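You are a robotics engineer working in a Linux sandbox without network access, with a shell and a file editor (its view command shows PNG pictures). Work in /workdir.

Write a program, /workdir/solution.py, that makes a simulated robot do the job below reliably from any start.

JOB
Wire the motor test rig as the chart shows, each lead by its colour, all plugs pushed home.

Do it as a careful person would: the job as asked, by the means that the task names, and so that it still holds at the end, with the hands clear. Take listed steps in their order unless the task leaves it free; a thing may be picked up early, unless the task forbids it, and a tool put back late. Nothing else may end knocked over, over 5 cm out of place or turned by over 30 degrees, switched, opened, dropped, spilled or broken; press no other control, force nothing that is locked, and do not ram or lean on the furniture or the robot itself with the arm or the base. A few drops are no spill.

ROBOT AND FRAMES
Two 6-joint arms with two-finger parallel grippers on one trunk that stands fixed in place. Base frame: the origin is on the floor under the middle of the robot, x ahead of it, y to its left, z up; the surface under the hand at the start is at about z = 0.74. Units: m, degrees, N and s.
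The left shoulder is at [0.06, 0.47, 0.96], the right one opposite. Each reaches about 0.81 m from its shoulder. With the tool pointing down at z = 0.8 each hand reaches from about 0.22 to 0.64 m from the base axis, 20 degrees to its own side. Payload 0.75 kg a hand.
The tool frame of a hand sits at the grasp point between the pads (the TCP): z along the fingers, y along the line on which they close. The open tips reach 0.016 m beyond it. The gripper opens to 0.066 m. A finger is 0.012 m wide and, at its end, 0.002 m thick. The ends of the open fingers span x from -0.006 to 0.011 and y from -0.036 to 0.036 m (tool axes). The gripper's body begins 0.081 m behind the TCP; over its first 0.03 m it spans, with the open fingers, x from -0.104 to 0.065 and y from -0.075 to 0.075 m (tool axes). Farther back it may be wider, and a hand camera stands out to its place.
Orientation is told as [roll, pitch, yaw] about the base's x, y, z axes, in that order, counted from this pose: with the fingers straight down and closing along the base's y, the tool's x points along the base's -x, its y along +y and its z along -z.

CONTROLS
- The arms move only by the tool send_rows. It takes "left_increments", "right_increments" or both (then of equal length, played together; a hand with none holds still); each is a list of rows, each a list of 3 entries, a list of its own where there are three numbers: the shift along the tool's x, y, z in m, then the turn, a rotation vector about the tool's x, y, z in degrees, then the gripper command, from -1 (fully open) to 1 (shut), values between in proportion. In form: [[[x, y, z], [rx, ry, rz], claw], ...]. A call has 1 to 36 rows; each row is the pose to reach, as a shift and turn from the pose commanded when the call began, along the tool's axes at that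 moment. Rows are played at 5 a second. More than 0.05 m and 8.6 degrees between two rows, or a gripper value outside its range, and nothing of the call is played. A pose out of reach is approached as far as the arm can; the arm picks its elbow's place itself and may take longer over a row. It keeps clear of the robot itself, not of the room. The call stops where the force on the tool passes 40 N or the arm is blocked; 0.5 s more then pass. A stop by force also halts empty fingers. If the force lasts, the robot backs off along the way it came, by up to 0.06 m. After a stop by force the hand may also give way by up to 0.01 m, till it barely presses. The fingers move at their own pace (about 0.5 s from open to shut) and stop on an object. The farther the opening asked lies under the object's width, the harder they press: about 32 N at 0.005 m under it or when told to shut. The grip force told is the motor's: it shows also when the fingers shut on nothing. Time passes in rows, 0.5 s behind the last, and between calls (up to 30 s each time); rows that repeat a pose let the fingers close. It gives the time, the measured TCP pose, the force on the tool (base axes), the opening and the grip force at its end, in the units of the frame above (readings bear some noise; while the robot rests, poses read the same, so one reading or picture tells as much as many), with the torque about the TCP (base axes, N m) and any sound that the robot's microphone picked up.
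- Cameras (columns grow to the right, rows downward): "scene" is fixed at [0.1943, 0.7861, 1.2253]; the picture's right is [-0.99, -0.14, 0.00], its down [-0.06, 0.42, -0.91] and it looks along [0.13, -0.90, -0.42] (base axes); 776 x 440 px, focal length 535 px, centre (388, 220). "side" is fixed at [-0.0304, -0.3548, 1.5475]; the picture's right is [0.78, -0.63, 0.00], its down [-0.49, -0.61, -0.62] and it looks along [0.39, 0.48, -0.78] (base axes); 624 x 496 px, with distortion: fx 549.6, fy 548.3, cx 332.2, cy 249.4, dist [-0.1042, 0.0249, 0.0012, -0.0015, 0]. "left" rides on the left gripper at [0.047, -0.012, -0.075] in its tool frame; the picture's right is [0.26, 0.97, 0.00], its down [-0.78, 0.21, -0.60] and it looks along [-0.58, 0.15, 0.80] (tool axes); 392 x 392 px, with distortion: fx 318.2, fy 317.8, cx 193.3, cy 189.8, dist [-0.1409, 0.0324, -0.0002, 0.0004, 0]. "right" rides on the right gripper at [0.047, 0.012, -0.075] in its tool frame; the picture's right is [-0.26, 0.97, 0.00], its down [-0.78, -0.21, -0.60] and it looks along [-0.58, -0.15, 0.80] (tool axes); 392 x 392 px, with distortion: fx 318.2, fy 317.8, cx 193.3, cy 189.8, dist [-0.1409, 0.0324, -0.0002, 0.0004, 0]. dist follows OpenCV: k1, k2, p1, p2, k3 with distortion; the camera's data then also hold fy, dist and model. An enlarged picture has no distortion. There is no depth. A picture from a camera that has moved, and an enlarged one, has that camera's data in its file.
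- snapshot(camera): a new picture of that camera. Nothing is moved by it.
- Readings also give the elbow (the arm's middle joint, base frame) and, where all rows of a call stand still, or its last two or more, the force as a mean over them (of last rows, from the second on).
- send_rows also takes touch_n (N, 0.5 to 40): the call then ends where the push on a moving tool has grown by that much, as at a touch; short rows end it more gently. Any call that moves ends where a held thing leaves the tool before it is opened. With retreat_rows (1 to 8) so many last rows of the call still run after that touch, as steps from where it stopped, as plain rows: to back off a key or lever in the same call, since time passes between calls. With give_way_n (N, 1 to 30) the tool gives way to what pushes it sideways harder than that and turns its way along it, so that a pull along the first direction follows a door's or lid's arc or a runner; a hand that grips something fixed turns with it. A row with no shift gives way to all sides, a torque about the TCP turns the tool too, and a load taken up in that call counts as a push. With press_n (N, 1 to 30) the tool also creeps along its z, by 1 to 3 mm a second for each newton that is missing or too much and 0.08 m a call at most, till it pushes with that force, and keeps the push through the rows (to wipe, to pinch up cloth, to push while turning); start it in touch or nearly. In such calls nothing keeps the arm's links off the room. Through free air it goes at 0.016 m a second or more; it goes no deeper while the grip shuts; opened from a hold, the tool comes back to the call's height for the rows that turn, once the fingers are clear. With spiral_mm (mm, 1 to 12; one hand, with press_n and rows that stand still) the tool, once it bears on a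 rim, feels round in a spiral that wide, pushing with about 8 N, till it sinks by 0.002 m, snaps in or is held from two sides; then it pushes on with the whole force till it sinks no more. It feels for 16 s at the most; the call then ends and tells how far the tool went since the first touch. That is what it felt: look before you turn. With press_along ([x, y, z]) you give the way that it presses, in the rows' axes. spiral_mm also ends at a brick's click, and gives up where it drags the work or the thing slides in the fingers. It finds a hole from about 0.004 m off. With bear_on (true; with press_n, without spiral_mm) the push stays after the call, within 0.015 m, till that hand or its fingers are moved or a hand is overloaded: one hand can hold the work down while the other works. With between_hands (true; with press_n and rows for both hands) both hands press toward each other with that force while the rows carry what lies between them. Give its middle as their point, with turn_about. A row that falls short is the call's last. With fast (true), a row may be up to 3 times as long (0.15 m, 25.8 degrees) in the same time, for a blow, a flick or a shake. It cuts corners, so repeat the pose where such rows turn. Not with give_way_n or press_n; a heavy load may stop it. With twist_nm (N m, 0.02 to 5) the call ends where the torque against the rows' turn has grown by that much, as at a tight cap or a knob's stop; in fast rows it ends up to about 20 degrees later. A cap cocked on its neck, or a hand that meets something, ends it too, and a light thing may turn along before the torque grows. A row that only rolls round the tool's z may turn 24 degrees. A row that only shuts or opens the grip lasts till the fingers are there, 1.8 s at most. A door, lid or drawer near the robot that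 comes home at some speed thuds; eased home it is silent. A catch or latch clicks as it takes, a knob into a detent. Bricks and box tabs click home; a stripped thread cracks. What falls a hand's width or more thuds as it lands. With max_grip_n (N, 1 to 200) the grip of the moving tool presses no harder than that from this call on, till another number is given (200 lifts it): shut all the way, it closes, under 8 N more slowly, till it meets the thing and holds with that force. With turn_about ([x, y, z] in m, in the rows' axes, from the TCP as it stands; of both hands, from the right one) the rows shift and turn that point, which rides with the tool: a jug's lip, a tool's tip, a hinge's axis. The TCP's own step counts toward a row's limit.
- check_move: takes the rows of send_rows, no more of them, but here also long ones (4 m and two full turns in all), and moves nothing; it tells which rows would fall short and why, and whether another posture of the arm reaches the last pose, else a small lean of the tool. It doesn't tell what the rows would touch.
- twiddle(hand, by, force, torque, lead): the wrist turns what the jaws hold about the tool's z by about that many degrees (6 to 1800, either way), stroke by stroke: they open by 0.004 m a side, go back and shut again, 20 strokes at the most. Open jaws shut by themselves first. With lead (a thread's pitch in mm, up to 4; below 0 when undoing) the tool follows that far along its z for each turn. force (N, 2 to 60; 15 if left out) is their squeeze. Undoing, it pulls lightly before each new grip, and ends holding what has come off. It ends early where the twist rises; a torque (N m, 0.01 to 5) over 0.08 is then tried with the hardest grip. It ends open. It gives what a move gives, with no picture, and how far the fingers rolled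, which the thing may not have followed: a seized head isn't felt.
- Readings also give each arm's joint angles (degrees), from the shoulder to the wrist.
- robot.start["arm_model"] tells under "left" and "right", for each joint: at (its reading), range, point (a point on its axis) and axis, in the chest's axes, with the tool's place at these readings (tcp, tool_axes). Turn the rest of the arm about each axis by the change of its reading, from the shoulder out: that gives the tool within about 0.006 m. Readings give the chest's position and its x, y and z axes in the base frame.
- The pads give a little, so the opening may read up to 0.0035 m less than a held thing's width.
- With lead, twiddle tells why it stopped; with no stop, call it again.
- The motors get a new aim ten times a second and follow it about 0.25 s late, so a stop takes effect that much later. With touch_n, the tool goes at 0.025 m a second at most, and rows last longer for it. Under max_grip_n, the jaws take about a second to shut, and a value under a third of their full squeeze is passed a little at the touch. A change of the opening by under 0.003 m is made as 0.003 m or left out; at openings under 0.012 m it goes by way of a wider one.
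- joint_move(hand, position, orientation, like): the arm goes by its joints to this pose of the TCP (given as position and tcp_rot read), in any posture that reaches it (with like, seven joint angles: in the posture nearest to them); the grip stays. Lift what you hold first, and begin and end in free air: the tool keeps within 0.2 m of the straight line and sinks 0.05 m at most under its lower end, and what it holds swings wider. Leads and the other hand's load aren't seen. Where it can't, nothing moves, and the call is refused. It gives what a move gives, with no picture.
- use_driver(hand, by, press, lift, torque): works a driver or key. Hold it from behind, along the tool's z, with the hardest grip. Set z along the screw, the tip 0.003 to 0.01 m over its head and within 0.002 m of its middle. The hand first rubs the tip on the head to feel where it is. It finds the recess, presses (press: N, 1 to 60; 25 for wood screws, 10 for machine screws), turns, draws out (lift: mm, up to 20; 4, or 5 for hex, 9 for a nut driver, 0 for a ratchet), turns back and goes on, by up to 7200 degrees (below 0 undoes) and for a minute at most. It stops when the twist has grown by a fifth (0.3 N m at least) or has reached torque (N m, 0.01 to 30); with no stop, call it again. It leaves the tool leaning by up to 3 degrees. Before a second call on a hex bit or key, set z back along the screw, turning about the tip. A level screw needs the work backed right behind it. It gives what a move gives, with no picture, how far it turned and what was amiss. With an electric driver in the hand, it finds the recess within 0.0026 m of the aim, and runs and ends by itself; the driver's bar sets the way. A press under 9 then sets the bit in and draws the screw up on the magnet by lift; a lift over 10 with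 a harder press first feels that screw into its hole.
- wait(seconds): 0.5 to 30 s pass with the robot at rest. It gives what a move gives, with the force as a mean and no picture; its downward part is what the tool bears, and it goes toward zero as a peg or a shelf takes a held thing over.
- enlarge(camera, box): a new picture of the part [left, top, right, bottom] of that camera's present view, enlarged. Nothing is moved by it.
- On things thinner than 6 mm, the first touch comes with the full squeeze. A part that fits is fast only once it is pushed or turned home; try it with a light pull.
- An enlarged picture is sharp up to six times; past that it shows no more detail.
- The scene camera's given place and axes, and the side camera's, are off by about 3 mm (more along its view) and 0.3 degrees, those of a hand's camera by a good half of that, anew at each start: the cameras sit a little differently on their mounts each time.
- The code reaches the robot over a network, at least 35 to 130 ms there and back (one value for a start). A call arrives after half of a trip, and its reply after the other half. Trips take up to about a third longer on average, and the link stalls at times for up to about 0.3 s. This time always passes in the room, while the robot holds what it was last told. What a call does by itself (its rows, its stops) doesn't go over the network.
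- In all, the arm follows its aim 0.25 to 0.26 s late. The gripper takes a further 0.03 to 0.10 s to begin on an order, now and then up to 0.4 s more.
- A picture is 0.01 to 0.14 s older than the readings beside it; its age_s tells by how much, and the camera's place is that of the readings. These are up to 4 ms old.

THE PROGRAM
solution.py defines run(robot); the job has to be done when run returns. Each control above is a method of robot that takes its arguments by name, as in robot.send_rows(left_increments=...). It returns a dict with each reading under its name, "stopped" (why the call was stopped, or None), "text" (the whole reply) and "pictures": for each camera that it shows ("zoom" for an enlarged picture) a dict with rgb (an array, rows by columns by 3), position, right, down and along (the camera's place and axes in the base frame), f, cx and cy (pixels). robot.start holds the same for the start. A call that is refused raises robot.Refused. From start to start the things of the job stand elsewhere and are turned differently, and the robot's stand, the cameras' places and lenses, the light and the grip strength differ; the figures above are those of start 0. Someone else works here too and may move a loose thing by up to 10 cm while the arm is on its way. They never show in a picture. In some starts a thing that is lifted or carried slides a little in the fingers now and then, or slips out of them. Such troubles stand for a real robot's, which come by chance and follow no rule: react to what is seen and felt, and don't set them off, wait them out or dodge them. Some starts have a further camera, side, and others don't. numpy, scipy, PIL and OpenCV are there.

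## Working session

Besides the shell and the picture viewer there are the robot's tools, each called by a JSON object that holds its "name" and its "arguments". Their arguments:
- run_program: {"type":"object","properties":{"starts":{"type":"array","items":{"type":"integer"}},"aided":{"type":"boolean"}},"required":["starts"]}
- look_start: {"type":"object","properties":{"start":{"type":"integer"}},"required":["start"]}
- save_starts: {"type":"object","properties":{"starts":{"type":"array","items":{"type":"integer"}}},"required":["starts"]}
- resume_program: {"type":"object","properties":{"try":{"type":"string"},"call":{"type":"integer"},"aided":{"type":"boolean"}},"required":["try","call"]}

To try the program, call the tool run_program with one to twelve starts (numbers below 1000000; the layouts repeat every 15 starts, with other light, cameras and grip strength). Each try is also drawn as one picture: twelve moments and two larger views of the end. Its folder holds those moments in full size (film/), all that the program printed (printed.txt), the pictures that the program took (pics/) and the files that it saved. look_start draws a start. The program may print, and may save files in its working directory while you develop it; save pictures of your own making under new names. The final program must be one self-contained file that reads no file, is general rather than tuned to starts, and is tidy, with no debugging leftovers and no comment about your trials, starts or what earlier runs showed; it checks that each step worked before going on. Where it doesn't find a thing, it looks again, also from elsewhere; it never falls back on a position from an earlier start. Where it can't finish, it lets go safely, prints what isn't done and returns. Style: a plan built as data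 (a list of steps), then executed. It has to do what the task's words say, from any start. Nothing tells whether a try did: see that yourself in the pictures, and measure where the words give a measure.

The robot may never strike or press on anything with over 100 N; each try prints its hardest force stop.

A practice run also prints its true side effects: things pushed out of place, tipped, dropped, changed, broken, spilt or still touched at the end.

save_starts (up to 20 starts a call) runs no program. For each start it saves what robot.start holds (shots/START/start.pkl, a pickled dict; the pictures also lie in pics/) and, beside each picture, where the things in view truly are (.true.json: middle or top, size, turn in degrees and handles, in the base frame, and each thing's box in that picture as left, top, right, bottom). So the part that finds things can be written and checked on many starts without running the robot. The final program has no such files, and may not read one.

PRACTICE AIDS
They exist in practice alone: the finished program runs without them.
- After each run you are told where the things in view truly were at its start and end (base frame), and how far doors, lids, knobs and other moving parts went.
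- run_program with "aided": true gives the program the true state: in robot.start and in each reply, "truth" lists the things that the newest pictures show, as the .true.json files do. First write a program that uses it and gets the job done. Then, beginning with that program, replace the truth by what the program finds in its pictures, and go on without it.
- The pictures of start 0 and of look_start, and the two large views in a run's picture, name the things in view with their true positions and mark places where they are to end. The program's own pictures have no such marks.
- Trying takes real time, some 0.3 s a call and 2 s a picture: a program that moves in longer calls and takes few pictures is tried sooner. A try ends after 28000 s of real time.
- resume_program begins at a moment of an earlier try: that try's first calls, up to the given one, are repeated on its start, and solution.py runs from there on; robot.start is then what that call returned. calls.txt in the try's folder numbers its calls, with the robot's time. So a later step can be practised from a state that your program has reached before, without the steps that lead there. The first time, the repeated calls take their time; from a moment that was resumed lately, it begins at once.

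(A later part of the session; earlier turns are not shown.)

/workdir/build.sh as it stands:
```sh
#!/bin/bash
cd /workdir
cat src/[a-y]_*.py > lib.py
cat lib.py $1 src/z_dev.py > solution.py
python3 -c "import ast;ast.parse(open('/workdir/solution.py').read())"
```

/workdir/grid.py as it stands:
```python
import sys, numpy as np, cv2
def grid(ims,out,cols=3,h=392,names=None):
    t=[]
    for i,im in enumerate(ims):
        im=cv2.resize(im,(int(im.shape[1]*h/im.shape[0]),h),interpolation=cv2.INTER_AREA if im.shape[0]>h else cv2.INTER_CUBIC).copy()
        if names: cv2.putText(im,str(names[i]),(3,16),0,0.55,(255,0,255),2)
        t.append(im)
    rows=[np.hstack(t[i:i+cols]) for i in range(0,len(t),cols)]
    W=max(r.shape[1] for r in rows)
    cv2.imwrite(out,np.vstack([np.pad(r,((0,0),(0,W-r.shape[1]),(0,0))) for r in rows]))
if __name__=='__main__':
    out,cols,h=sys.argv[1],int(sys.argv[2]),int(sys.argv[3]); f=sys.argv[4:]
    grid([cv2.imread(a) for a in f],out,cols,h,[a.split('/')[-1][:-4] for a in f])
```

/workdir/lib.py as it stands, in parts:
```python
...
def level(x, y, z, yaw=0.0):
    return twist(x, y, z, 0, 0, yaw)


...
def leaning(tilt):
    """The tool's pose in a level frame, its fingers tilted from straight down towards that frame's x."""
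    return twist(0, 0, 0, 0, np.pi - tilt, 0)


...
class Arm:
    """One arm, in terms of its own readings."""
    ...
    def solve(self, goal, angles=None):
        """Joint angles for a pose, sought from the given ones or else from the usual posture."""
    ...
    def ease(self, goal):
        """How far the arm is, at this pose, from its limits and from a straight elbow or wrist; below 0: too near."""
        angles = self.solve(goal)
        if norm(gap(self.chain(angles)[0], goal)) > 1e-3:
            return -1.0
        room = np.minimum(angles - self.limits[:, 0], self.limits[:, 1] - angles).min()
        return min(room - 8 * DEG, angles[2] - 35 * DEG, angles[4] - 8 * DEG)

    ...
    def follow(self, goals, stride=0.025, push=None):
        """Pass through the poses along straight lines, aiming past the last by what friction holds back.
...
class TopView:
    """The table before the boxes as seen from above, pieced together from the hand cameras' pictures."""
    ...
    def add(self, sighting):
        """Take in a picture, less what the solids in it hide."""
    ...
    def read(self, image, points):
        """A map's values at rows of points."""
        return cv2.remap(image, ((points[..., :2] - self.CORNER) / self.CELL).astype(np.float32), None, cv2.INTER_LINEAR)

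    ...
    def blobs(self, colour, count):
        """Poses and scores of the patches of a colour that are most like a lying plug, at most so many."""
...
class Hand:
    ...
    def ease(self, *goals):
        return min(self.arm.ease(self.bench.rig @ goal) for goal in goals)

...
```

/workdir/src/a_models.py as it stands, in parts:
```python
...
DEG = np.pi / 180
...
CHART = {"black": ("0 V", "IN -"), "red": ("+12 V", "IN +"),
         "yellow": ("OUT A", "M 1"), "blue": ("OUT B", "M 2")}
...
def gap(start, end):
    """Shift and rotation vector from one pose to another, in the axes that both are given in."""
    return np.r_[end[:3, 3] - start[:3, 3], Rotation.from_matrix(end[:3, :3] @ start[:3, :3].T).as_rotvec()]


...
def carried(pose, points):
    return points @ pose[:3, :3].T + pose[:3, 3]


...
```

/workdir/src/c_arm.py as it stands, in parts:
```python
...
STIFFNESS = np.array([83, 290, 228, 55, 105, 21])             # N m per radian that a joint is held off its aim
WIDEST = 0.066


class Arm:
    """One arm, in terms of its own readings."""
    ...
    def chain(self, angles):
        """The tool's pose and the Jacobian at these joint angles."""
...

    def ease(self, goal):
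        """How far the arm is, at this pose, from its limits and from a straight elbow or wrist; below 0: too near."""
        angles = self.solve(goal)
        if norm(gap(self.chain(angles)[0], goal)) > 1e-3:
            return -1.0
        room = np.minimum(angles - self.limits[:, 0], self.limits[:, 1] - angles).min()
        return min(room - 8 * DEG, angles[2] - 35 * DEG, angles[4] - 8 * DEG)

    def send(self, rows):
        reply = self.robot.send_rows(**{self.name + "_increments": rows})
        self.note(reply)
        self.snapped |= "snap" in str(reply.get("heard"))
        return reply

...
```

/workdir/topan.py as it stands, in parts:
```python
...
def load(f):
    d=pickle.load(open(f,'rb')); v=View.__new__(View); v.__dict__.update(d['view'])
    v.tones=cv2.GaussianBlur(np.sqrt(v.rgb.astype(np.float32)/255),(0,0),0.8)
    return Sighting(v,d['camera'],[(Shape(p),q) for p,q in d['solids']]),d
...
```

View /workdir/v/a.png

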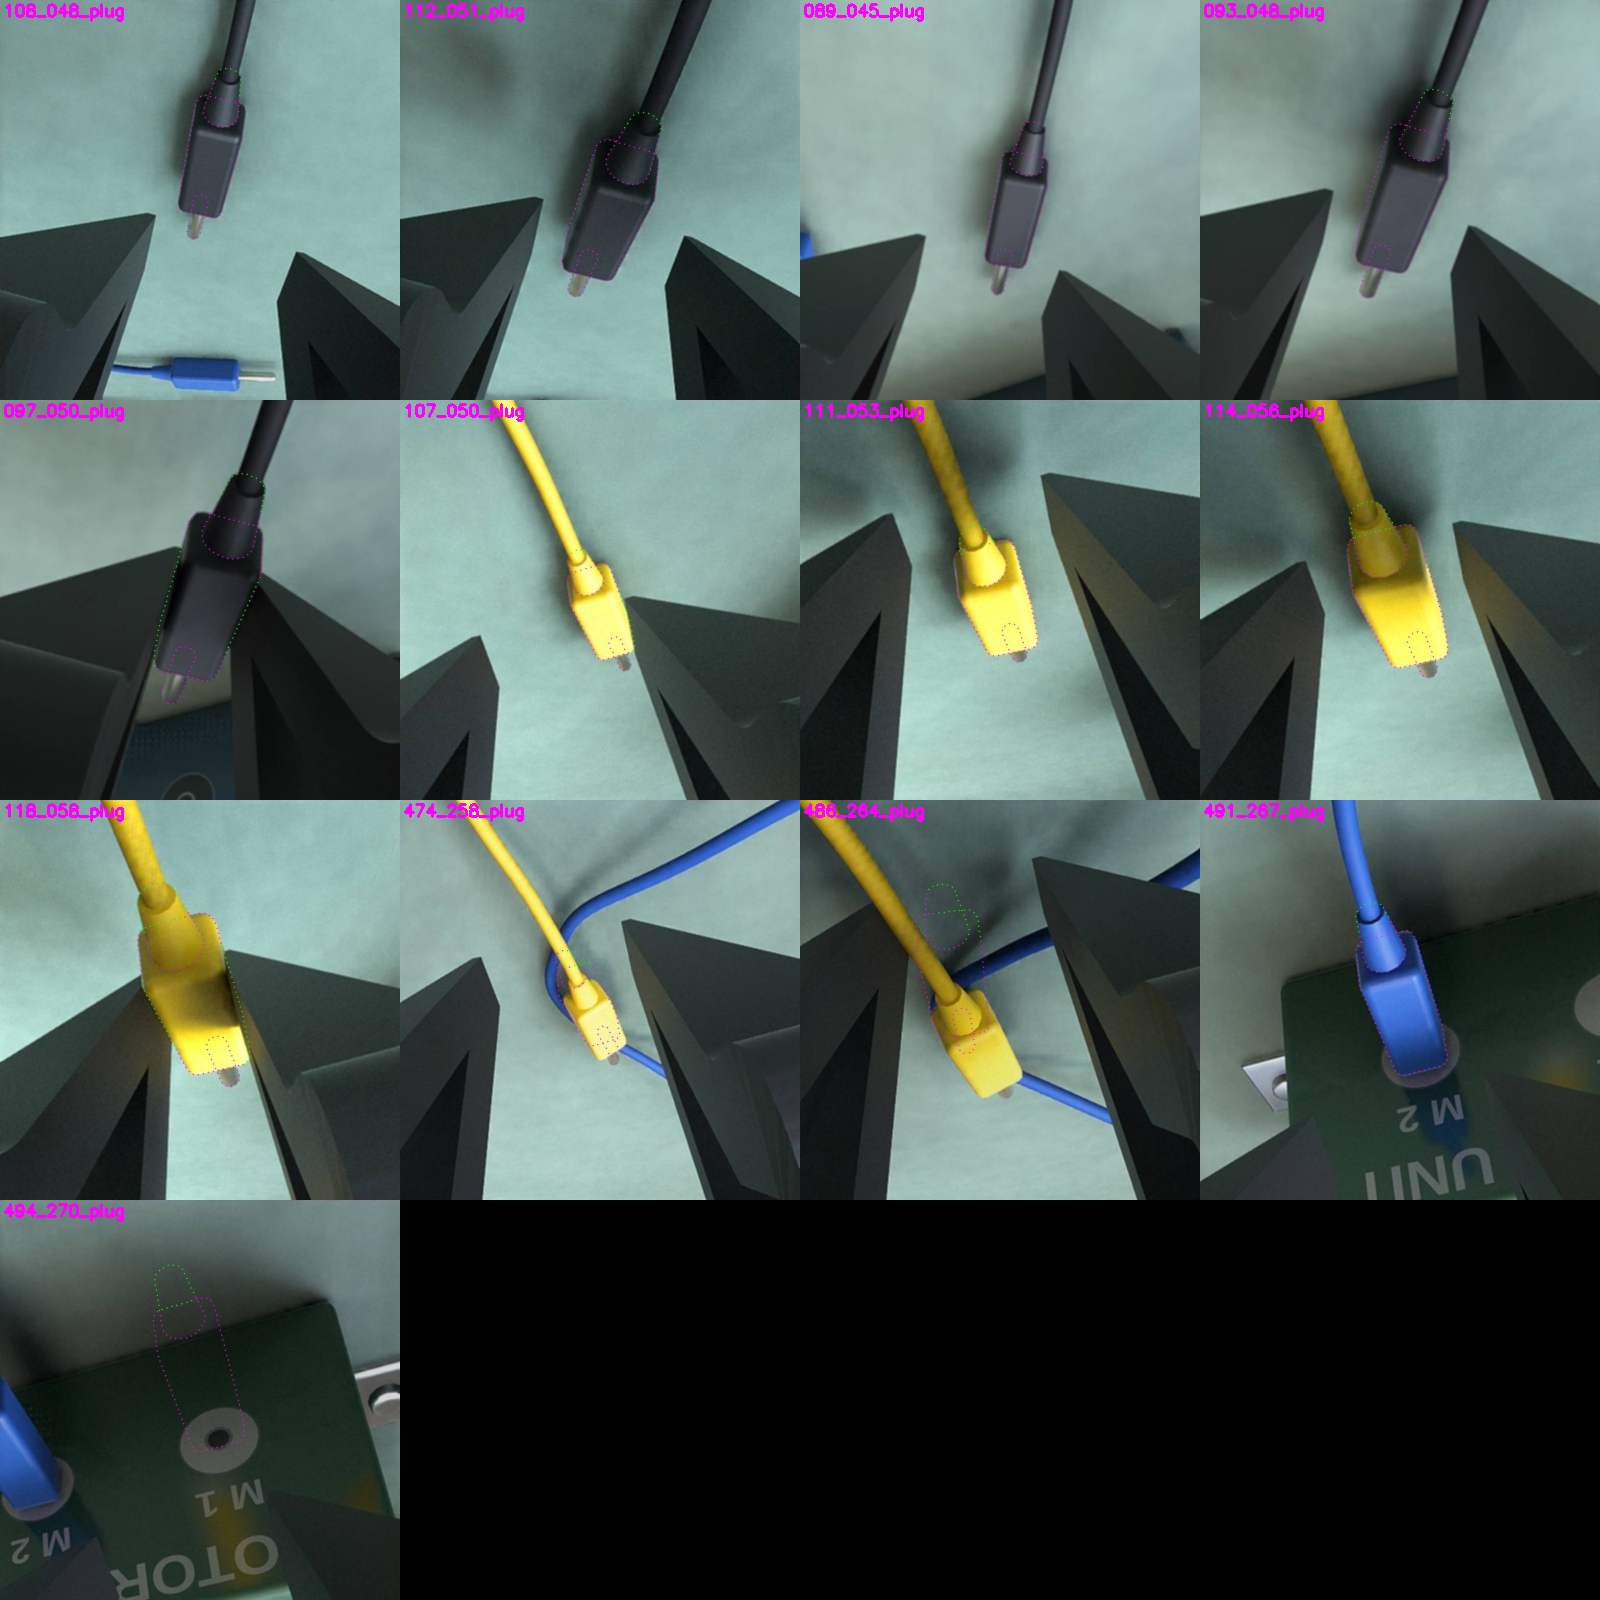

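```bash
cd /workdir && cat > dettest.py <<'E'
"""offline test of TopView.blobs / plugs on saved scans"""
from topan import *
import os,time
def seqs(run):
    out=[]
    for f in sorted(glob.glob(run+'/tops/*.pkl'),key=lambda f:int(os.path.basename(f)[:-4])):
        s,d=load(f)
        if d['n']==1: out.append([])
        out[-1].append((os.path.basename(f)[:-4],s,d))
    return out
def loose(d,c): return [p for p in d['truth'][c] if p[2,3]<.025]
if __name__=='__main__':
  T,F=[],[]
  for run in sys.argv[1:]:
    prev=None
    for seq in seqs(run):
        top=TopView()
        for k,(name,s,d) in enumerate(seq[:6]):
            top.add(s)
            if k not in (0,min(len(seq),6)-1): continue
            for c in CHART:
                truth=[p for _,_,dd in seq for p in loose(dd,c)]
                for b,sc in top.blobs(c,4):
                    g=min((gap(t,b) for t in truth),key=lambda g:norm(g[:2]),default=np.ones(6))
                    (T if norm(g[:2])<.014 else F).append((sc,run[-7:],name,k,c,np.round(b[:2,3]*1e3),np.round(g[:2]*1e3),round(g[5]/DEG)))
  T.sort(key=lambda t:t[0]);F.sort(key=lambda t:-t[0])
  print(len(T),len(F),np.percentile([t[0] for t in T],[5,10,25,50,75]))
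  for t in T[:25]: print('T %.2f'%t[0],*t[1:])
  for t in T[25:]:
      if abs(t[-1])>15: print('T! %.2f'%t[0],*t[1:])
  for t in F[:25]: print('F %.2f'%t[0],*t[1:])
E
time python3 dettest.py runs/014_start0 runs/014_start12 runs/014_start13
```

```text
169 690 [0.68809878 0.83100487 1.0590173  1.2378571  1.28320813]
T 0.36 start13 037 5 yellow [ -57. -264.] [-2.  9.] 19
T 0.48 start13 139 0 black [-96.  71.] [11. -7.] 11
T 0.57 start12 070 0 red [-132.  152.] [-12.  -7.] 1
T 0.59 _start0 253 2 yellow [-106. -228.] [-13.  -2.] -174
T 0.61 start12 200 2 blue [-82.  -4.] [ 4. -6.] 24
T 0.63 start13 037 5 yellow [ -94. -237.] [-11.  -8.] -1
T 0.63 start13 083 5 yellow [ -90. -205.] [-3.  1.] -8
T 0.66 start12 338 0 blue [-133.  -28.] [-2. -5.] -1
T 0.67 start13 072 0 yellow [ -90. -205.] [-3.  1.] -8
T 0.72 start13 040 0 yellow [ -85. -231.] [-4. -1.] 3
T 0.72 start13 025 0 yellow [ -93. -237.] [-10.  -8.] -1
T 0.78 start12 440 0 yellow [-111. -157.] [ 7. 10.] -3
T 0.79 start13 171 0 black [-144.  -88.] [1. 5.] 179
T 0.81 start13 139 0 black [-114.   77.] [-7. -1.] -13
T 0.81 start13 083 5 black [-112.   77.] [-5. -1.] -9
T 0.82 start13 037 5 black [-112.   77.] [-6. -2.] -9
T 0.82 _start0 082 5 black [-151.   59.] [-10.   3.] -8
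T 0.83 start12 122 2 blue [-94.   8.] [-7.  6.] -1
T 0.85 start12 036 5 black [-70.  60.] [ 0. -1.] 0
T 0.87 _start0 070 0 black [-150.   53.] [-9. -3.] -8
T 0.88 start12 070 0 blue [-90.   5.] [-2.  3.] 3
T 0.89 start12 038 0 red [-156.  198.] [-11.  -5.] -1
T 0.89 start12 326 2 yellow [-102. -195.] [-1. -3.] 4
T 0.90 start13 231 0 black [-144. -100.] [-5. -3.] 178
T 0.90 start13 299 0 black [-144. -100.] [-5. -3.] 178
T! 0.90 start13 265 0 black [-144. -100.] [-5. -3.] 178
T! 0.91 start13 204 0 black [-151. -102.] [-12.  -5.] -174
T! 0.93 start13 242 5 black [-147. -102.] [-8. -5.] 178
T! 0.95 start13 277 5 black [-147. -102.] [-8. -5.] 178
T! 0.95 start13 310 5 black [-147. -102.] [-8. -5.] 178
T! 1.01 start13 219 5 black [-147. -102.] [-8. -5.] 178
F 1.07 start12 348 4 black [-271.  137.] [1000. 1000.] 57
F 0.99 start12 265 2 black [-271.  131.] [1000. 1000.] 57
F 0.96 start12 161 2 black [-271.  377.] [1000. 1000.] 57
F 0.95 _start0 142 2 black [-271.  375.] [1000. 1000.] 57
F 0.93 start12 326 2 black [-271.  129.] [1000. 1000.] 57
F 0.88 start12 161 2 black [-270.  368.] [1000. 1000.] 57
F 0.82 start12 326 2 black [-284.  158.] [1000. 1000.] 57
F 0.80 _start0 142 2 black [-270.  366.] [1000. 1000.] 57
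F 0.78 start12 122 2 black [-267.  309.] [1000. 1000.] 57
F 0.77 start12 122 2 black [-273.  363.] [1000. 1000.] 57
F 0.75 start12 348 4 black [-284.  162.] [1000. 1000.] 57
F 0.75 start12 265 2 black [-284.  156.] [1000. 1000.] 57
F 0.75 _start0 178 2 black [-267.  378.] [1000. 1000.] 57
F 0.74 _start0 038 0 red [-148.  192.] [-20.   0.] 1
F 0.71 start12 038 0 blue [-139.  -30.] [-13.   7.] -1
F 0.67 _start0 416 3 black [-15. -66.] [1000. 1000.] 57
F 0.67 start12 285 0 black [-268.   47.] [1000. 1000.] 57
F 0.63 _start0 142 2 black [-13. 219.] [1000. 1000.] 57
F 0.61 start13 408 2 black [-267.  375.] [-161.  517.] 50
F 0.60 start12 081 5 black [-255.  377.] [-184.  303.] -126
F 0.59 _start0 178 2 black [-13. 218.] [1000. 1000.] 57
F 0.58 start12 427 3 yellow [-58. -15.] [ 60. 153.] 121
F 0.57 start12 447 3 yellow [-55. -15.] [ 63. 153.] 121
F 0.56 start13 702 5 yellow [-58. -33.] [1000. 1000.] 57
F 0.56 _start0 212 0 yellow [-190. -259.] [-97. -33.] -178
real	2m12.817s
user	2m2.465s
sys	0m1.063s
```

```bash
cd /workdir && cp solution.py v/solution_014.py && cat > probe_body.py <<'E'
import pickle
def run(robot):
    out=[]
    arm=Arm(robot,"right")
    arm.follow([level(.33,-.1,.85)@leaning(20*DEG)],0.04)
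    for y in (0.0,-0.12,-0.27):
      for z in (.757,.80):
        for tilt in (0,20,30,40):
          for yaw in (-70,-35,0,35,70):
            poses=[level(x,y,z,yaw*DEG)@leaning(tilt*DEG) for x in np.arange(.40,.155,-.01)]
            steps=[gap(np.eye(4),inv(arm.pose)@p) for p in poses]
            try: t=robot.check_move(right_increments=[[s[:3].tolist(),np.degrees(s[3:]).tolist(),-1] for s in steps])["text"]
            except robot.Refused as e: t="REF "+str(e)
            out.append((y,z,tilt,yaw,t))
    pickle.dump(out,open("probe.pkl","wb"))
    print(out[0]); print(out[12]); print(out[53])
E
./build.sh /dev/null; cat lib.py probe_body.py > solution.py
```

```text
(no output)
```

{"name": "run_program", "arguments": {"starts": [0], "aided": true}}

```text
start 0: the program ran to its end; ended at 11 s after 121 calls; force stops 0; side effects: none; picture: runs/015_start0/film.png
truly, at the start (base frame, m): black test lead middle [0.238, 0.041, 0.743]; black banana plug middle [0.322, 0.092, 0.746], turned -74.0 degrees; black banana plug middle [0.337, 0.042, 0.746], turned -74.0 degrees; red test lead middle [0.239, 0.265, 0.743]; red banana plug middle [0.337, 0.282, 0.746], turned -95.0 degrees; red banana plug middle [0.332, 0.23, 0.746], turned -95.0 degrees; yellow test lead middle [0.268, -0.193, 0.743]; yellow banana plug middle [0.351, -0.138, 0.746], turned -72.0 degrees; yellow banana plug middle [0.367, -0.187, 0.746], turned -72.0 degrees; blue test lead middle [0.29, -0.096, 0.743]; blue banana plug middle [0.36, -0.026, 0.746], turned -61.0 degrees; blue banana plug middle [0.386, -0.072, 0.746], turned -61.0 degrees; wiring chart middle [0.668, 0.005, 0.873], turned -90.0 degrees; blue resistor block middle [0.362, -0.448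, 0.765], turned -90.0 degrees; transistor block middle [0.432, -0.448, 0.766], turned -90.0 degrees
truly, at the end (base frame, m): black test lead middle [0.238, 0.041, 0.743]; black banana plug middle [0.322, 0.092, 0.746], turned -74.0 degrees; black banana plug middle [0.337, 0.042, 0.746], turned -74.0 degrees; red test lead middle [0.239, 0.265, 0.743]; red banana plug middle [0.337, 0.282, 0.746], turned -95.0 degrees; red banana plug middle [0.332, 0.23, 0.746], turned -95.0 degrees; yellow test lead middle [0.268, -0.193, 0.743]; yellow banana plug middle [0.351, -0.138, 0.746], turned -72.0 degrees; yellow banana plug middle [0.367, -0.187, 0.746], turned -72.0 degrees; blue test lead middle [0.29, -0.096, 0.743]; blue banana plug middle [0.36, -0.026, 0.746], turned -61.0 degrees; blue banana plug middle [0.386, -0.072, 0.746], turned -61.0 degrees; wiring chart middle [0.668, 0.005, 0.873], turned -90.0 degrees; transistor block middle [0.432, -0.448, 0.766], turned -90.0 degrees; block holder middle [0.397, -0.5, 0.748], turned -90.0 degrees; purple resistor block middle [0.432, -0.5, 0.765], turned -90.0 degrees
(0.0, 0.757, 0, -70, "right hand would fall short: row 17, 18, 19, 20, 21, 22, 23, 24, 25 (row 17: the arm would meet the robot's body; short by 0.012 m and 0.0 degrees; no clear posture reaches the last pose from here)")
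(0.0, 0.757, 30, 0, "right hand would fall short: row 14, 15, 16, 17, 18, 19, 20, 21, 22, 23, 24, 25 (row 14: the arm would meet the robot's body; short by 0.004 m and 0.0 degrees; no clear posture reaches the last pose from here)")
(-0.12, 0.757, 30, 35, "right hand would fall short: row 15, 16, 17, 18, 19, 20, 21, 22, 23, 24, 25 (row 15: the arm would meet the robot's body; short by 0.01 m and 0.0 degrees; no clear posture reaches the last pose from here)")
```

```bash
cd /workdir && cat > probe_an.py <<'E'
from topan import *
import re
out=pickle.load(open('runs/015_start0/probe.pkl','rb'))
class R: start=pickle.load(open('shots/0/start.pkl','rb'))
arm=Arm(R,'right')
rows=[]
for y,z,tilt,yaw,t in out:
    m=re.search(r"\(row (\d+): (.*?); short by ([\d.]+) m and ([\d.]+)",t)
    if not m: print(y,z,tilt,yaw,t[:80]); continue
    x=.40-.01*(int(m[1])-1); P=level(x,y,z,yaw*DEG)@leaning(tilt*DEG)
    rows.append((y,z,tilt,yaw,x,m[2][:22],float(m[3]),float(m[4]),arm.ease(P)/DEG))
pickle.dump(rows,open('v/body.pkl','wb'))
for y in (0,-.12,-.27):
  for z in (.757,.80):
    print('y',y,'z',z)
    for tilt in (0,20,30,40):
        print('  ',tilt,' | '.join('%4d: %.2f %s %3.0f e%3.0f'%(r[3],r[4],'B' if 'meet' in r[5] else r[5][:7],r[6]*1e3,r[8]) for r in rows if r[:3]==(y,z,tilt)))
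E
python3 probe_an.py
```

```text
y 0 z 0.757
   0  -70: 0.24 B  12 e 16 |  -35: 0.22 B  13 e 17 |    0: 0.23 B   5 e 17 |   35: 0.22 B  13 e 17 |   70: 0.24 B  11 e 16
   20  -70: 0.40 joint 2  19 e-57 |  -35: 0.25 B   5 e 11 |    0: 0.26 B   6 e 17 |   35: 0.25 B   9 e 23 |   70: 0.25 B  11 e 16
   30  -70: 0.40 joint 2  31 e-57 |  -35: 0.26 B  10 e  7 |    0: 0.27 B   4 e 16 |   35: 0.26 B  10 e 17 |   70: 0.26 B   8 e  0
   40  -70: 0.40 joint 2  40 e-57 |  -35: 0.40 joint 2   4 e-10 |    0: 0.27 B   9 e 14 |   35: 0.27 B  11 e 17 |   70: 0.26 B  12 e  1
y 0 z 0.8
   0  -70: 0.23 B   4 e 22 |  -35: 0.21 B  13 e 23 |    0: 0.19 B   5 e 24 |   35: 0.21 B  13 e 23 |   70: 0.23 B   5 e 22
   20  -70: 0.40 joint 2  14 e-57 |  -35: 0.23 B  11 e 16 |    0: 0.21 B   5 e 24 |   35: 0.23 B  10 e 29 |   70: 0.24 B   4 e 21
   30  -70: 0.40 joint 2  25 e-57 |  -35: 0.24 B  10 e 12 |    0: 0.25 B   9 e 22 |   35: 0.24 B  11 e 21 |   70: 0.24 B  10 e  5
   40  -70: 0.40 joint 2  32 e-57 |  -35: 0.25 B   6 e  7 |    0: 0.27 B   9 e 20 |   35: 0.26 B  12 e 19 |   70: 0.24 B  11 e -4
y -0.12 z 0.757
   0  -70: 0.24 B  12 e 31 |  -35: 0.22 B  13 e 30 |    0: 0.23 B   6 e 31 |   35: 0.22 B  13 e 30 |   70: 0.24 B  11 e 31
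   20  -70: 0.25 B  11 e 20 |  -35: 0.25 B   5 e 28 |    0: 0.26 B   6 e 25 |   35: 0.25 B  10 e  9 |   70: 0.25 B  11 e  3
   30  -70: 0.26 B   8 e 17 |  -35: 0.26 B  10 e 24 |    0: 0.27 B   4 e 27 |   35: 0.26 B  10 e  8 |   70: 0.26 B   8 e  0
   40  -70: 0.26 B  12 e 12 |  -35: 0.27 B  11 e 20 |    0: 0.27 B   9 e 28 |   35: 0.27 B  11 e 12 |   70: 0.40 the arm  41 e 13
y -0.12 z 0.8
   0  -70: 0.23 B   5 e 33 |  -35: 0.22 B   4 e 37 |    0: 0.19 B   5 e 36 |   35: 0.22 B   4 e 37 |   70: 0.23 B   5 e 37
   20  -70: 0.24 B   5 e 20 |  -35: 0.23 B  13 e 34 |    0: 0.21 B   6 e 32 |   35: 0.23 B  13 e 15 |   70: 0.24 B   5 e  9
   30  -70: 0.24 B   9 e 17 |  -35: 0.24 B  11 e 31 |    0: 0.25 B  10 e 33 |   35: 0.24 B  12 e 11 |   70: 0.24 B  10 e -3
   40  -70: 0.24 B  11 e 15 |  -35: 0.25 B   6 e 26 |    0: 0.27 B   9 e 35 |   35: 0.26 B  12 e 15 |   70: 0.24 B  12 e  1
y -0.27 z 0.757
   0  -70: 0.24 B  12 e 17 |  -35: 0.22 B  13 e 15 |    0: 0.23 B   6 e 16 |   35: 0.22 B  13 e 15 |   70: 0.24 B  11 e 17
   20  -70: 0.25 B  12 e 20 |  -35: 0.25 B   6 e 23 |    0: 0.26 B   6 e 10 |   35: 0.32 the arm   5 e -7 |   70: 0.25 B  12 e  2
   30  -70: 0.26 B   8 e 14 |  -35: 0.26 B  11 e 21 |    0: 0.27 B   4 e 15 |   35: 0.40 the arm  40 e -0 |   70: 0.26 B   9 e  1
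   40  -70: 0.26 B  12 e  9 |  -35: 0.27 B  11 e 12 |    0: 0.28 B   9 e -1 |   35: 0.40 joint 6  28 e -9 |   70: 0.40 the arm  98 e 20
y -0.27 z 0.8
   0  -70: 0.23 B   5 e 25 |  -35: 0.22 B   4 e 25 |    0: 0.19 B   6 e 24 |   35: 0.22 B   4 e 25 |   70: 0.23 B   6 e 26
   20  -70: 0.24 B   5 e 22 |  -35: 0.24 B   4 e 31 |    0: 0.21 B   8 e 18 |   35: 0.23 B  13 e  1 |   70: 0.24 B   6 e  5
   30  -70: 0.24 B   9 e 16 |  -35: 0.24 B  11 e 28 |    0: 0.26 B   4 e 20 |   35: 0.40 the arm  16 e -5 |   70: 0.24 B  10 e  9
   40  -70: 0.24 B  11 e 11 |  -35: 0.25 B   6 e 18 |    0: 0.27 B  10 e 15 |   35: 0.40 joint 6  22 e -4 |   70: 0.40 the arm  83 e 24
```

```bash
cd /workdir && python3 - <<'E'
from topan import *
class R: start=pickle.load(open('shots/0/start.pkl','rb'))
arm=Arm(R,'right'); print(np.round(arm.limits/DEG))
for y,yaw,tilt in ((-.27,35,20),(-.27,35,30),(-.27,70,40),(-.12,70,40),(-.27,70,30),(-.27,70,20),(-.27,0,30),(-.35,0,30)):
    for x in (.4,.3):
        P=level(x,y,.757,yaw*DEG)@leaning(tilt*DEG); print(x,y,yaw,tilt,np.round(arm.solve(P)/DEG),round(arm.ease(P)/DEG))
E
awk '{n=substr($0,2,3)+0} n>=416 && n<=436' runs/014_start0/dev.txt | grep -v "  fit" | sed 's/  */ /g' | cut -c1-170
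```

```text
[[-175.  175.]
 [-104.   70.]
 [   2.  178.]
 [-175.  175.]
 [-105.  126.]
 [-175.  175.]]
0.4 -0.27 35 20 [ 30.  25. 126.  12.   9. -17.] 1
0.3 -0.27 35 20 [  41.   17.  144. -112.    2.  118.] -6
0.4 -0.27 35 30 [  29.   25.  133.  157.    8. -163.] 0
0.3 -0.27 35 30 [  42.   19.  150. -169.   19.  176.] -9
0.4 -0.27 70 40 [  15.   30.  130.   98.   32. -147.] 20
0.3 -0.27 70 40 [  22.   25.  149.  126.   36. -172.] -5
0.4 -0.12 70 40 [  38.   36.  114.  103.   21. -130.] 13
0.3 -0.12 70 40 [  49.   29.  131.  143.   22. -162.] 5
0.4 -0.27 70 30 [  19.   27.  126.   75.   24. -121.] 16
0.3 -0.27 70 30 [  27.   20.  146.  113.   22. -154.] 13
0.4 -0.27 70 20 [ 23.  27. 122.  41.  22. -84.] 14
0.3 -0.27 70 20 [  32.   18.  141.   70.   13. -106.] 5
0.4 -0.27 0 30 [ 40.  26. 129. -87.  19. 123.] 11
0.3 -0.27 0 30 [ 55.  21. 143. -96.  24. 147.] 16
0.4 -0.35 0 30 [  27.   23.  138. -122.   15.  147.] 7
0.3 -0.35 0 30 [  41.   18.  155. -130.   25.  169.] -2
[416 627s] way -0.06 0.0 [-0.06 0. ] risks [1. 0.] [0. 0. 0. 0. 0.]
[417 632s] go right [-180.5 -199.2 70.1] miss [-3.5 0.1 -2.6] mm [-0.6 0.3 0.9] deg [ 46. 14. 141. 131. 18. -149.] [0.3 0.4 1.6]
[419 632s] lying 0.92 tint 0.79 [-1.3 0.3 -0.1] mm [0.3 0.6 1.6] deg z 5.9 TRUE[-4 0 -1] -0
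[420 635s] go right [-171.6 -176.5 40.9] miss [ 0.3 0.4 -0.7] mm [0.1 0. 0.1] deg [ 48. 23. 136. 135. 20. -154.] [-1.6 -1.4 1.8]
[421 638s] go right [-158.5 -134.4 24.1] miss [1.7 0.4 0.8] mm [ 0. 0.4 -0.4] deg [ 51. 30. 127. 137. 18. -153.] [-1.6 -2.3 0.3]
[423 638s] lying 0.99 tint 0.94 [0.5 0.3 0.1] mm [ 0.4 0.3 -0.1] deg z 6.0 TRUE[-4 0 0] -0
[424 640s] go right [-152.7 -116.8 24.2] miss [0.6 0.1 0.7] mm [ 0.3 -0.1 -0.3] deg [ 52. 31. 122. 131. 15. -146.] [-0.9 -1.4 1.3]
[426 640s] lying 0.99 tint 0.86 [0.1 0.2 0.1] mm [0.4 0.3 0.2] deg z 6.1 TRUE[-4 1 0] -0
[427 642s] go right [-148.9 -105.2 20.2] miss [-0.7 -0.2 0.1] mm [-0.1 -0.5 0.2] deg [ 53. 33. 119. 130. 15. -143.] [-1.7 -2.8 1.1]
[428 643s] width 0.011
[429 647s] go right [-166.2 -160.7 49.2] miss [ 3. -1.3 -0.6] mm [ 0.1 -0.1 -1. ] deg [ 50. 23. 132. 130. 17. -147.] [ 0.7 1.4 -2.5]
[430 647s] held 0.92 [-0.5 -0.1 0.2] mm [ 0. -0.5 -0. ] deg TRUE[-4 1 -1] 0
[431 649s] TEXT ['right hand out of reach, approached as far as the arm can: row 5 (row 5: joint 4, 6 at its end (1 is at the shoulder); short by 0.005 m and 2.0 degrees)
[431 649s] go right [-68. -23.9 48.1] miss [ 94.4 114.2 -29.6] mm [ 0.4 1.4 -59.8] deg [ 57. 19. 130. 175. 7. -176.] [-0.1 -1.4 0.5]
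[432 650s] TEXT ['right hand out of reach, approached as far as the arm can: row 1 (row 1: joint 4, 6 at its end (1 is at the shoulder); short by 0.012 m and 5.0 degrees)
[432 650s] go right [-68. -23.9 48.1] miss [ 93.6 113.4 -28.9] mm [ 0.4 1.4 -59.6] deg [ 57. 19. 130. 176. 7. -176.] [-0.7 -2. 0.6]
[433 650s] TEXT ['right hand out of reach, approached as far as the arm can: row 1 (row 1: joint 4, 6 at its end (1 is at the shoulder); short by 0.011 m and 5.0 degrees)
[433 650s] go right [-68. -23.9 48.1] miss [ 93.1 111.1 -29.4] mm [ 0.4 1.5 -60.1] deg [ 57. 19. 129. 173. 7. -174.] [-2.6 -1.8 0. ]
[433 650s] FAILED connect ['yellow', 'OUT A'] the right arm does not get there
[434 652s] TEXT ['right hand out of reach, approached as far as the arm can: row 2 (row 2: joint 4, 6 at its end (1 is at the shoulder); short by 0.009 m and 0.0 degrees)
[434 652s] go right [-181.1 -135. 77.4] miss [-19.7 1.9 1.4] mm [ 0.1 -0.3 0.9] deg [ 57. 19. 129. 177. 7. -176.] [ 1. 1.5 -1.9]
[435 653s] TEXT ['right hand out of reach, approached as far as the arm can: row 3 (row 3: joint 4, 6 at its end (1 is at the shoulder); short by 0.009 m and 0.0 degrees)
[435 653s] go right [-181.1 -135. 77.4] miss [-7. 1.9 1.9] mm [ 0.4 -0.4 -0.9] deg [ 58. 19. 131. 175. 7. -175.] [ 0.8 1.8 -1.1]
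[436 656s] go right [-166.2 -160.1 54.1] miss [-0.1 -1.6 0.8] mm [-0.5 0.2 0.1] deg [ 50. 22. 132. 130. 16. -146.] [-0.6 -1.2 0.7]
```

```bash
cd /workdir && python3 - <<'E'
import re
p='src/c_arm.py'; s=open(p).read()
old=s[s.index("    def ease(self, goal):"):s.index("    def send(self, rows):")]
new='''    def ease(self, goal):
        """How far a pose is from the joints' limits, a straight elbow or wrist and the robot's base; below 0: too near."""
        angles = self.solve(goal)
        if norm(gap(self.chain(angles)[0], goal)) > 1e-3:
            return -1.0
        room = np.minimum(angles - self.limits[:, 0], self.limits[:, 1] - angles).min()
        x, _, z = carried(goal, HAND_REAR).T
        return min(room - 8 * DEG, angles[2] - 35 * DEG, angles[4] - 8 * DEG, angles[4] * np.cos(angles[3]),
                   10 * np.maximum(x - BASE_FRONT, z - BASE_TOP).min())

'''
s=s.replace(old,new)
s=s.replace("WIDEST = 0.066\n","WIDEST = 0.066\nBASE_FRONT, BASE_TOP = 0.19, 0.875                            # what the hand keeps clear of\nHAND_REAR = np.array([(x, side * y, z) for x, y, z in ((0.065, 0.03, -0.085), (0.03, 0.075, -0.06)) for side in (-1, 1)])\n")
open(p,'w').write(s)
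E
./build.sh /dev/null && python3 probe_an.py | head -20; grep -h "row \[" runs/01[34]*/dev.txt runs/012*/dev.txt | cut -c1-100
```

```text
y 0 z 0.757
   0  -70: 0.24 B  12 e-18 |  -35: 0.22 B  13 e-22 |    0: 0.23 B   5 e-14 |   35: 0.22 B  13 e-22 |   70: 0.24 B  11 e-18
   20  -70: 0.40 joint 2  19 e-57 |  -35: 0.25 B   5 e-18 |    0: 0.26 B   6 e-12 |   35: 0.25 B   9 e-18 |   70: 0.25 B  11 e-16
   30  -70: 0.40 joint 2  31 e-57 |  -35: 0.26 B  10 e-16 |    0: 0.27 B   4 e-11 |   35: 0.26 B  10 e-16 |   70: 0.26 B   8 e-11
   40  -70: 0.40 joint 2  40 e-57 |  -35: 0.40 joint 2   4 e-10 |    0: 0.27 B   9 e-14 |   35: 0.27 B  11 e-13 |   70: 0.26 B  12 e-12
y 0 z 0.8
   0  -70: 0.23 B   4 e -9 |  -35: 0.21 B  13 e -9 |    0: 0.19 B   5 e -9 |   35: 0.21 B  13 e -9 |   70: 0.23 B   5 e -9
   20  -70: 0.40 joint 2  14 e-57 |  -35: 0.23 B  11 e-17 |    0: 0.21 B   5 e-16 |   35: 0.23 B  10 e-17 |   70: 0.24 B   4 e-17
   30  -70: 0.40 joint 2  25 e-57 |  -35: 0.24 B  10 e-22 |    0: 0.25 B   9 e-19 |   35: 0.24 B  11 e-22 |   70: 0.24 B  10 e-22
   40  -70: 0.40 joint 2  32 e-57 |  -35: 0.25 B   6 e-24 |    0: 0.27 B   9 e-14 |   35: 0.26 B  12 e-19 |   70: 0.24 B  11 e-24
y -0.12 z 0.757
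   0  -70: 0.24 B  12 e-18 |  -35: 0.22 B  13 e-22 |    0: 0.23 B   6 e-14 |   35: 0.22 B  13 e-22 |   70: 0.24 B  11 e-18
   20  -70: 0.25 B  11 e-16 |  -35: 0.25 B   5 e-18 |    0: 0.26 B   6 e-12 |   35: 0.25 B  10 e-18 |   70: 0.25 B  11 e-16
   30  -70: 0.26 B   8 e-11 |  -35: 0.26 B  10 e-16 |    0: 0.27 B   4 e-11 |   35: 0.26 B  10 e-16 |   70: 0.26 B   8 e-11
   40  -70: 0.26 B  12 e-12 |  -35: 0.27 B  11 e-13 |    0: 0.27 B   9 e-14 |   35: 0.27 B  11 e-15 |   70: 0.40 the arm  41 e -5
y -0.12 z 0.8
   0  -70: 0.23 B   5 e -9 |  -35: 0.22 B   4 e -9 |    0: 0.19 B   5 e -9 |   35: 0.22 B   4 e -9 |   70: 0.23 B   5 e -9
   20  -70: 0.24 B   5 e-17 |  -35: 0.23 B  13 e-17 |    0: 0.21 B   6 e-16 |   35: 0.23 B  13 e-17 |   70: 0.24 B   5 e-17
   30  -70: 0.24 B   9 e-22 |  -35: 0.24 B  11 e-22 |    0: 0.25 B  10 e-19 |   35: 0.24 B  12 e-22 |   70: 0.24 B  10 e-22
   40  -70: 0.24 B  11 e-24 |  -35: 0.25 B   6 e-24 |    0: 0.27 B   9 e-14 |   35: 0.26 B  12 e-19 |   70: 0.24 B  12 e-24
[  6     5s] row [0.465 0.043 0.   ] 0.7020976841560552
[  6     5s] row [0.465 0.043 0.   ] 0.7019521795393779
[  6     5s] row [0.471  0.088  0.0087] 0.7260997864354042
[  6     5s] row [ 0.471  -0.056  -0.0262] 0.4455663090458607
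```

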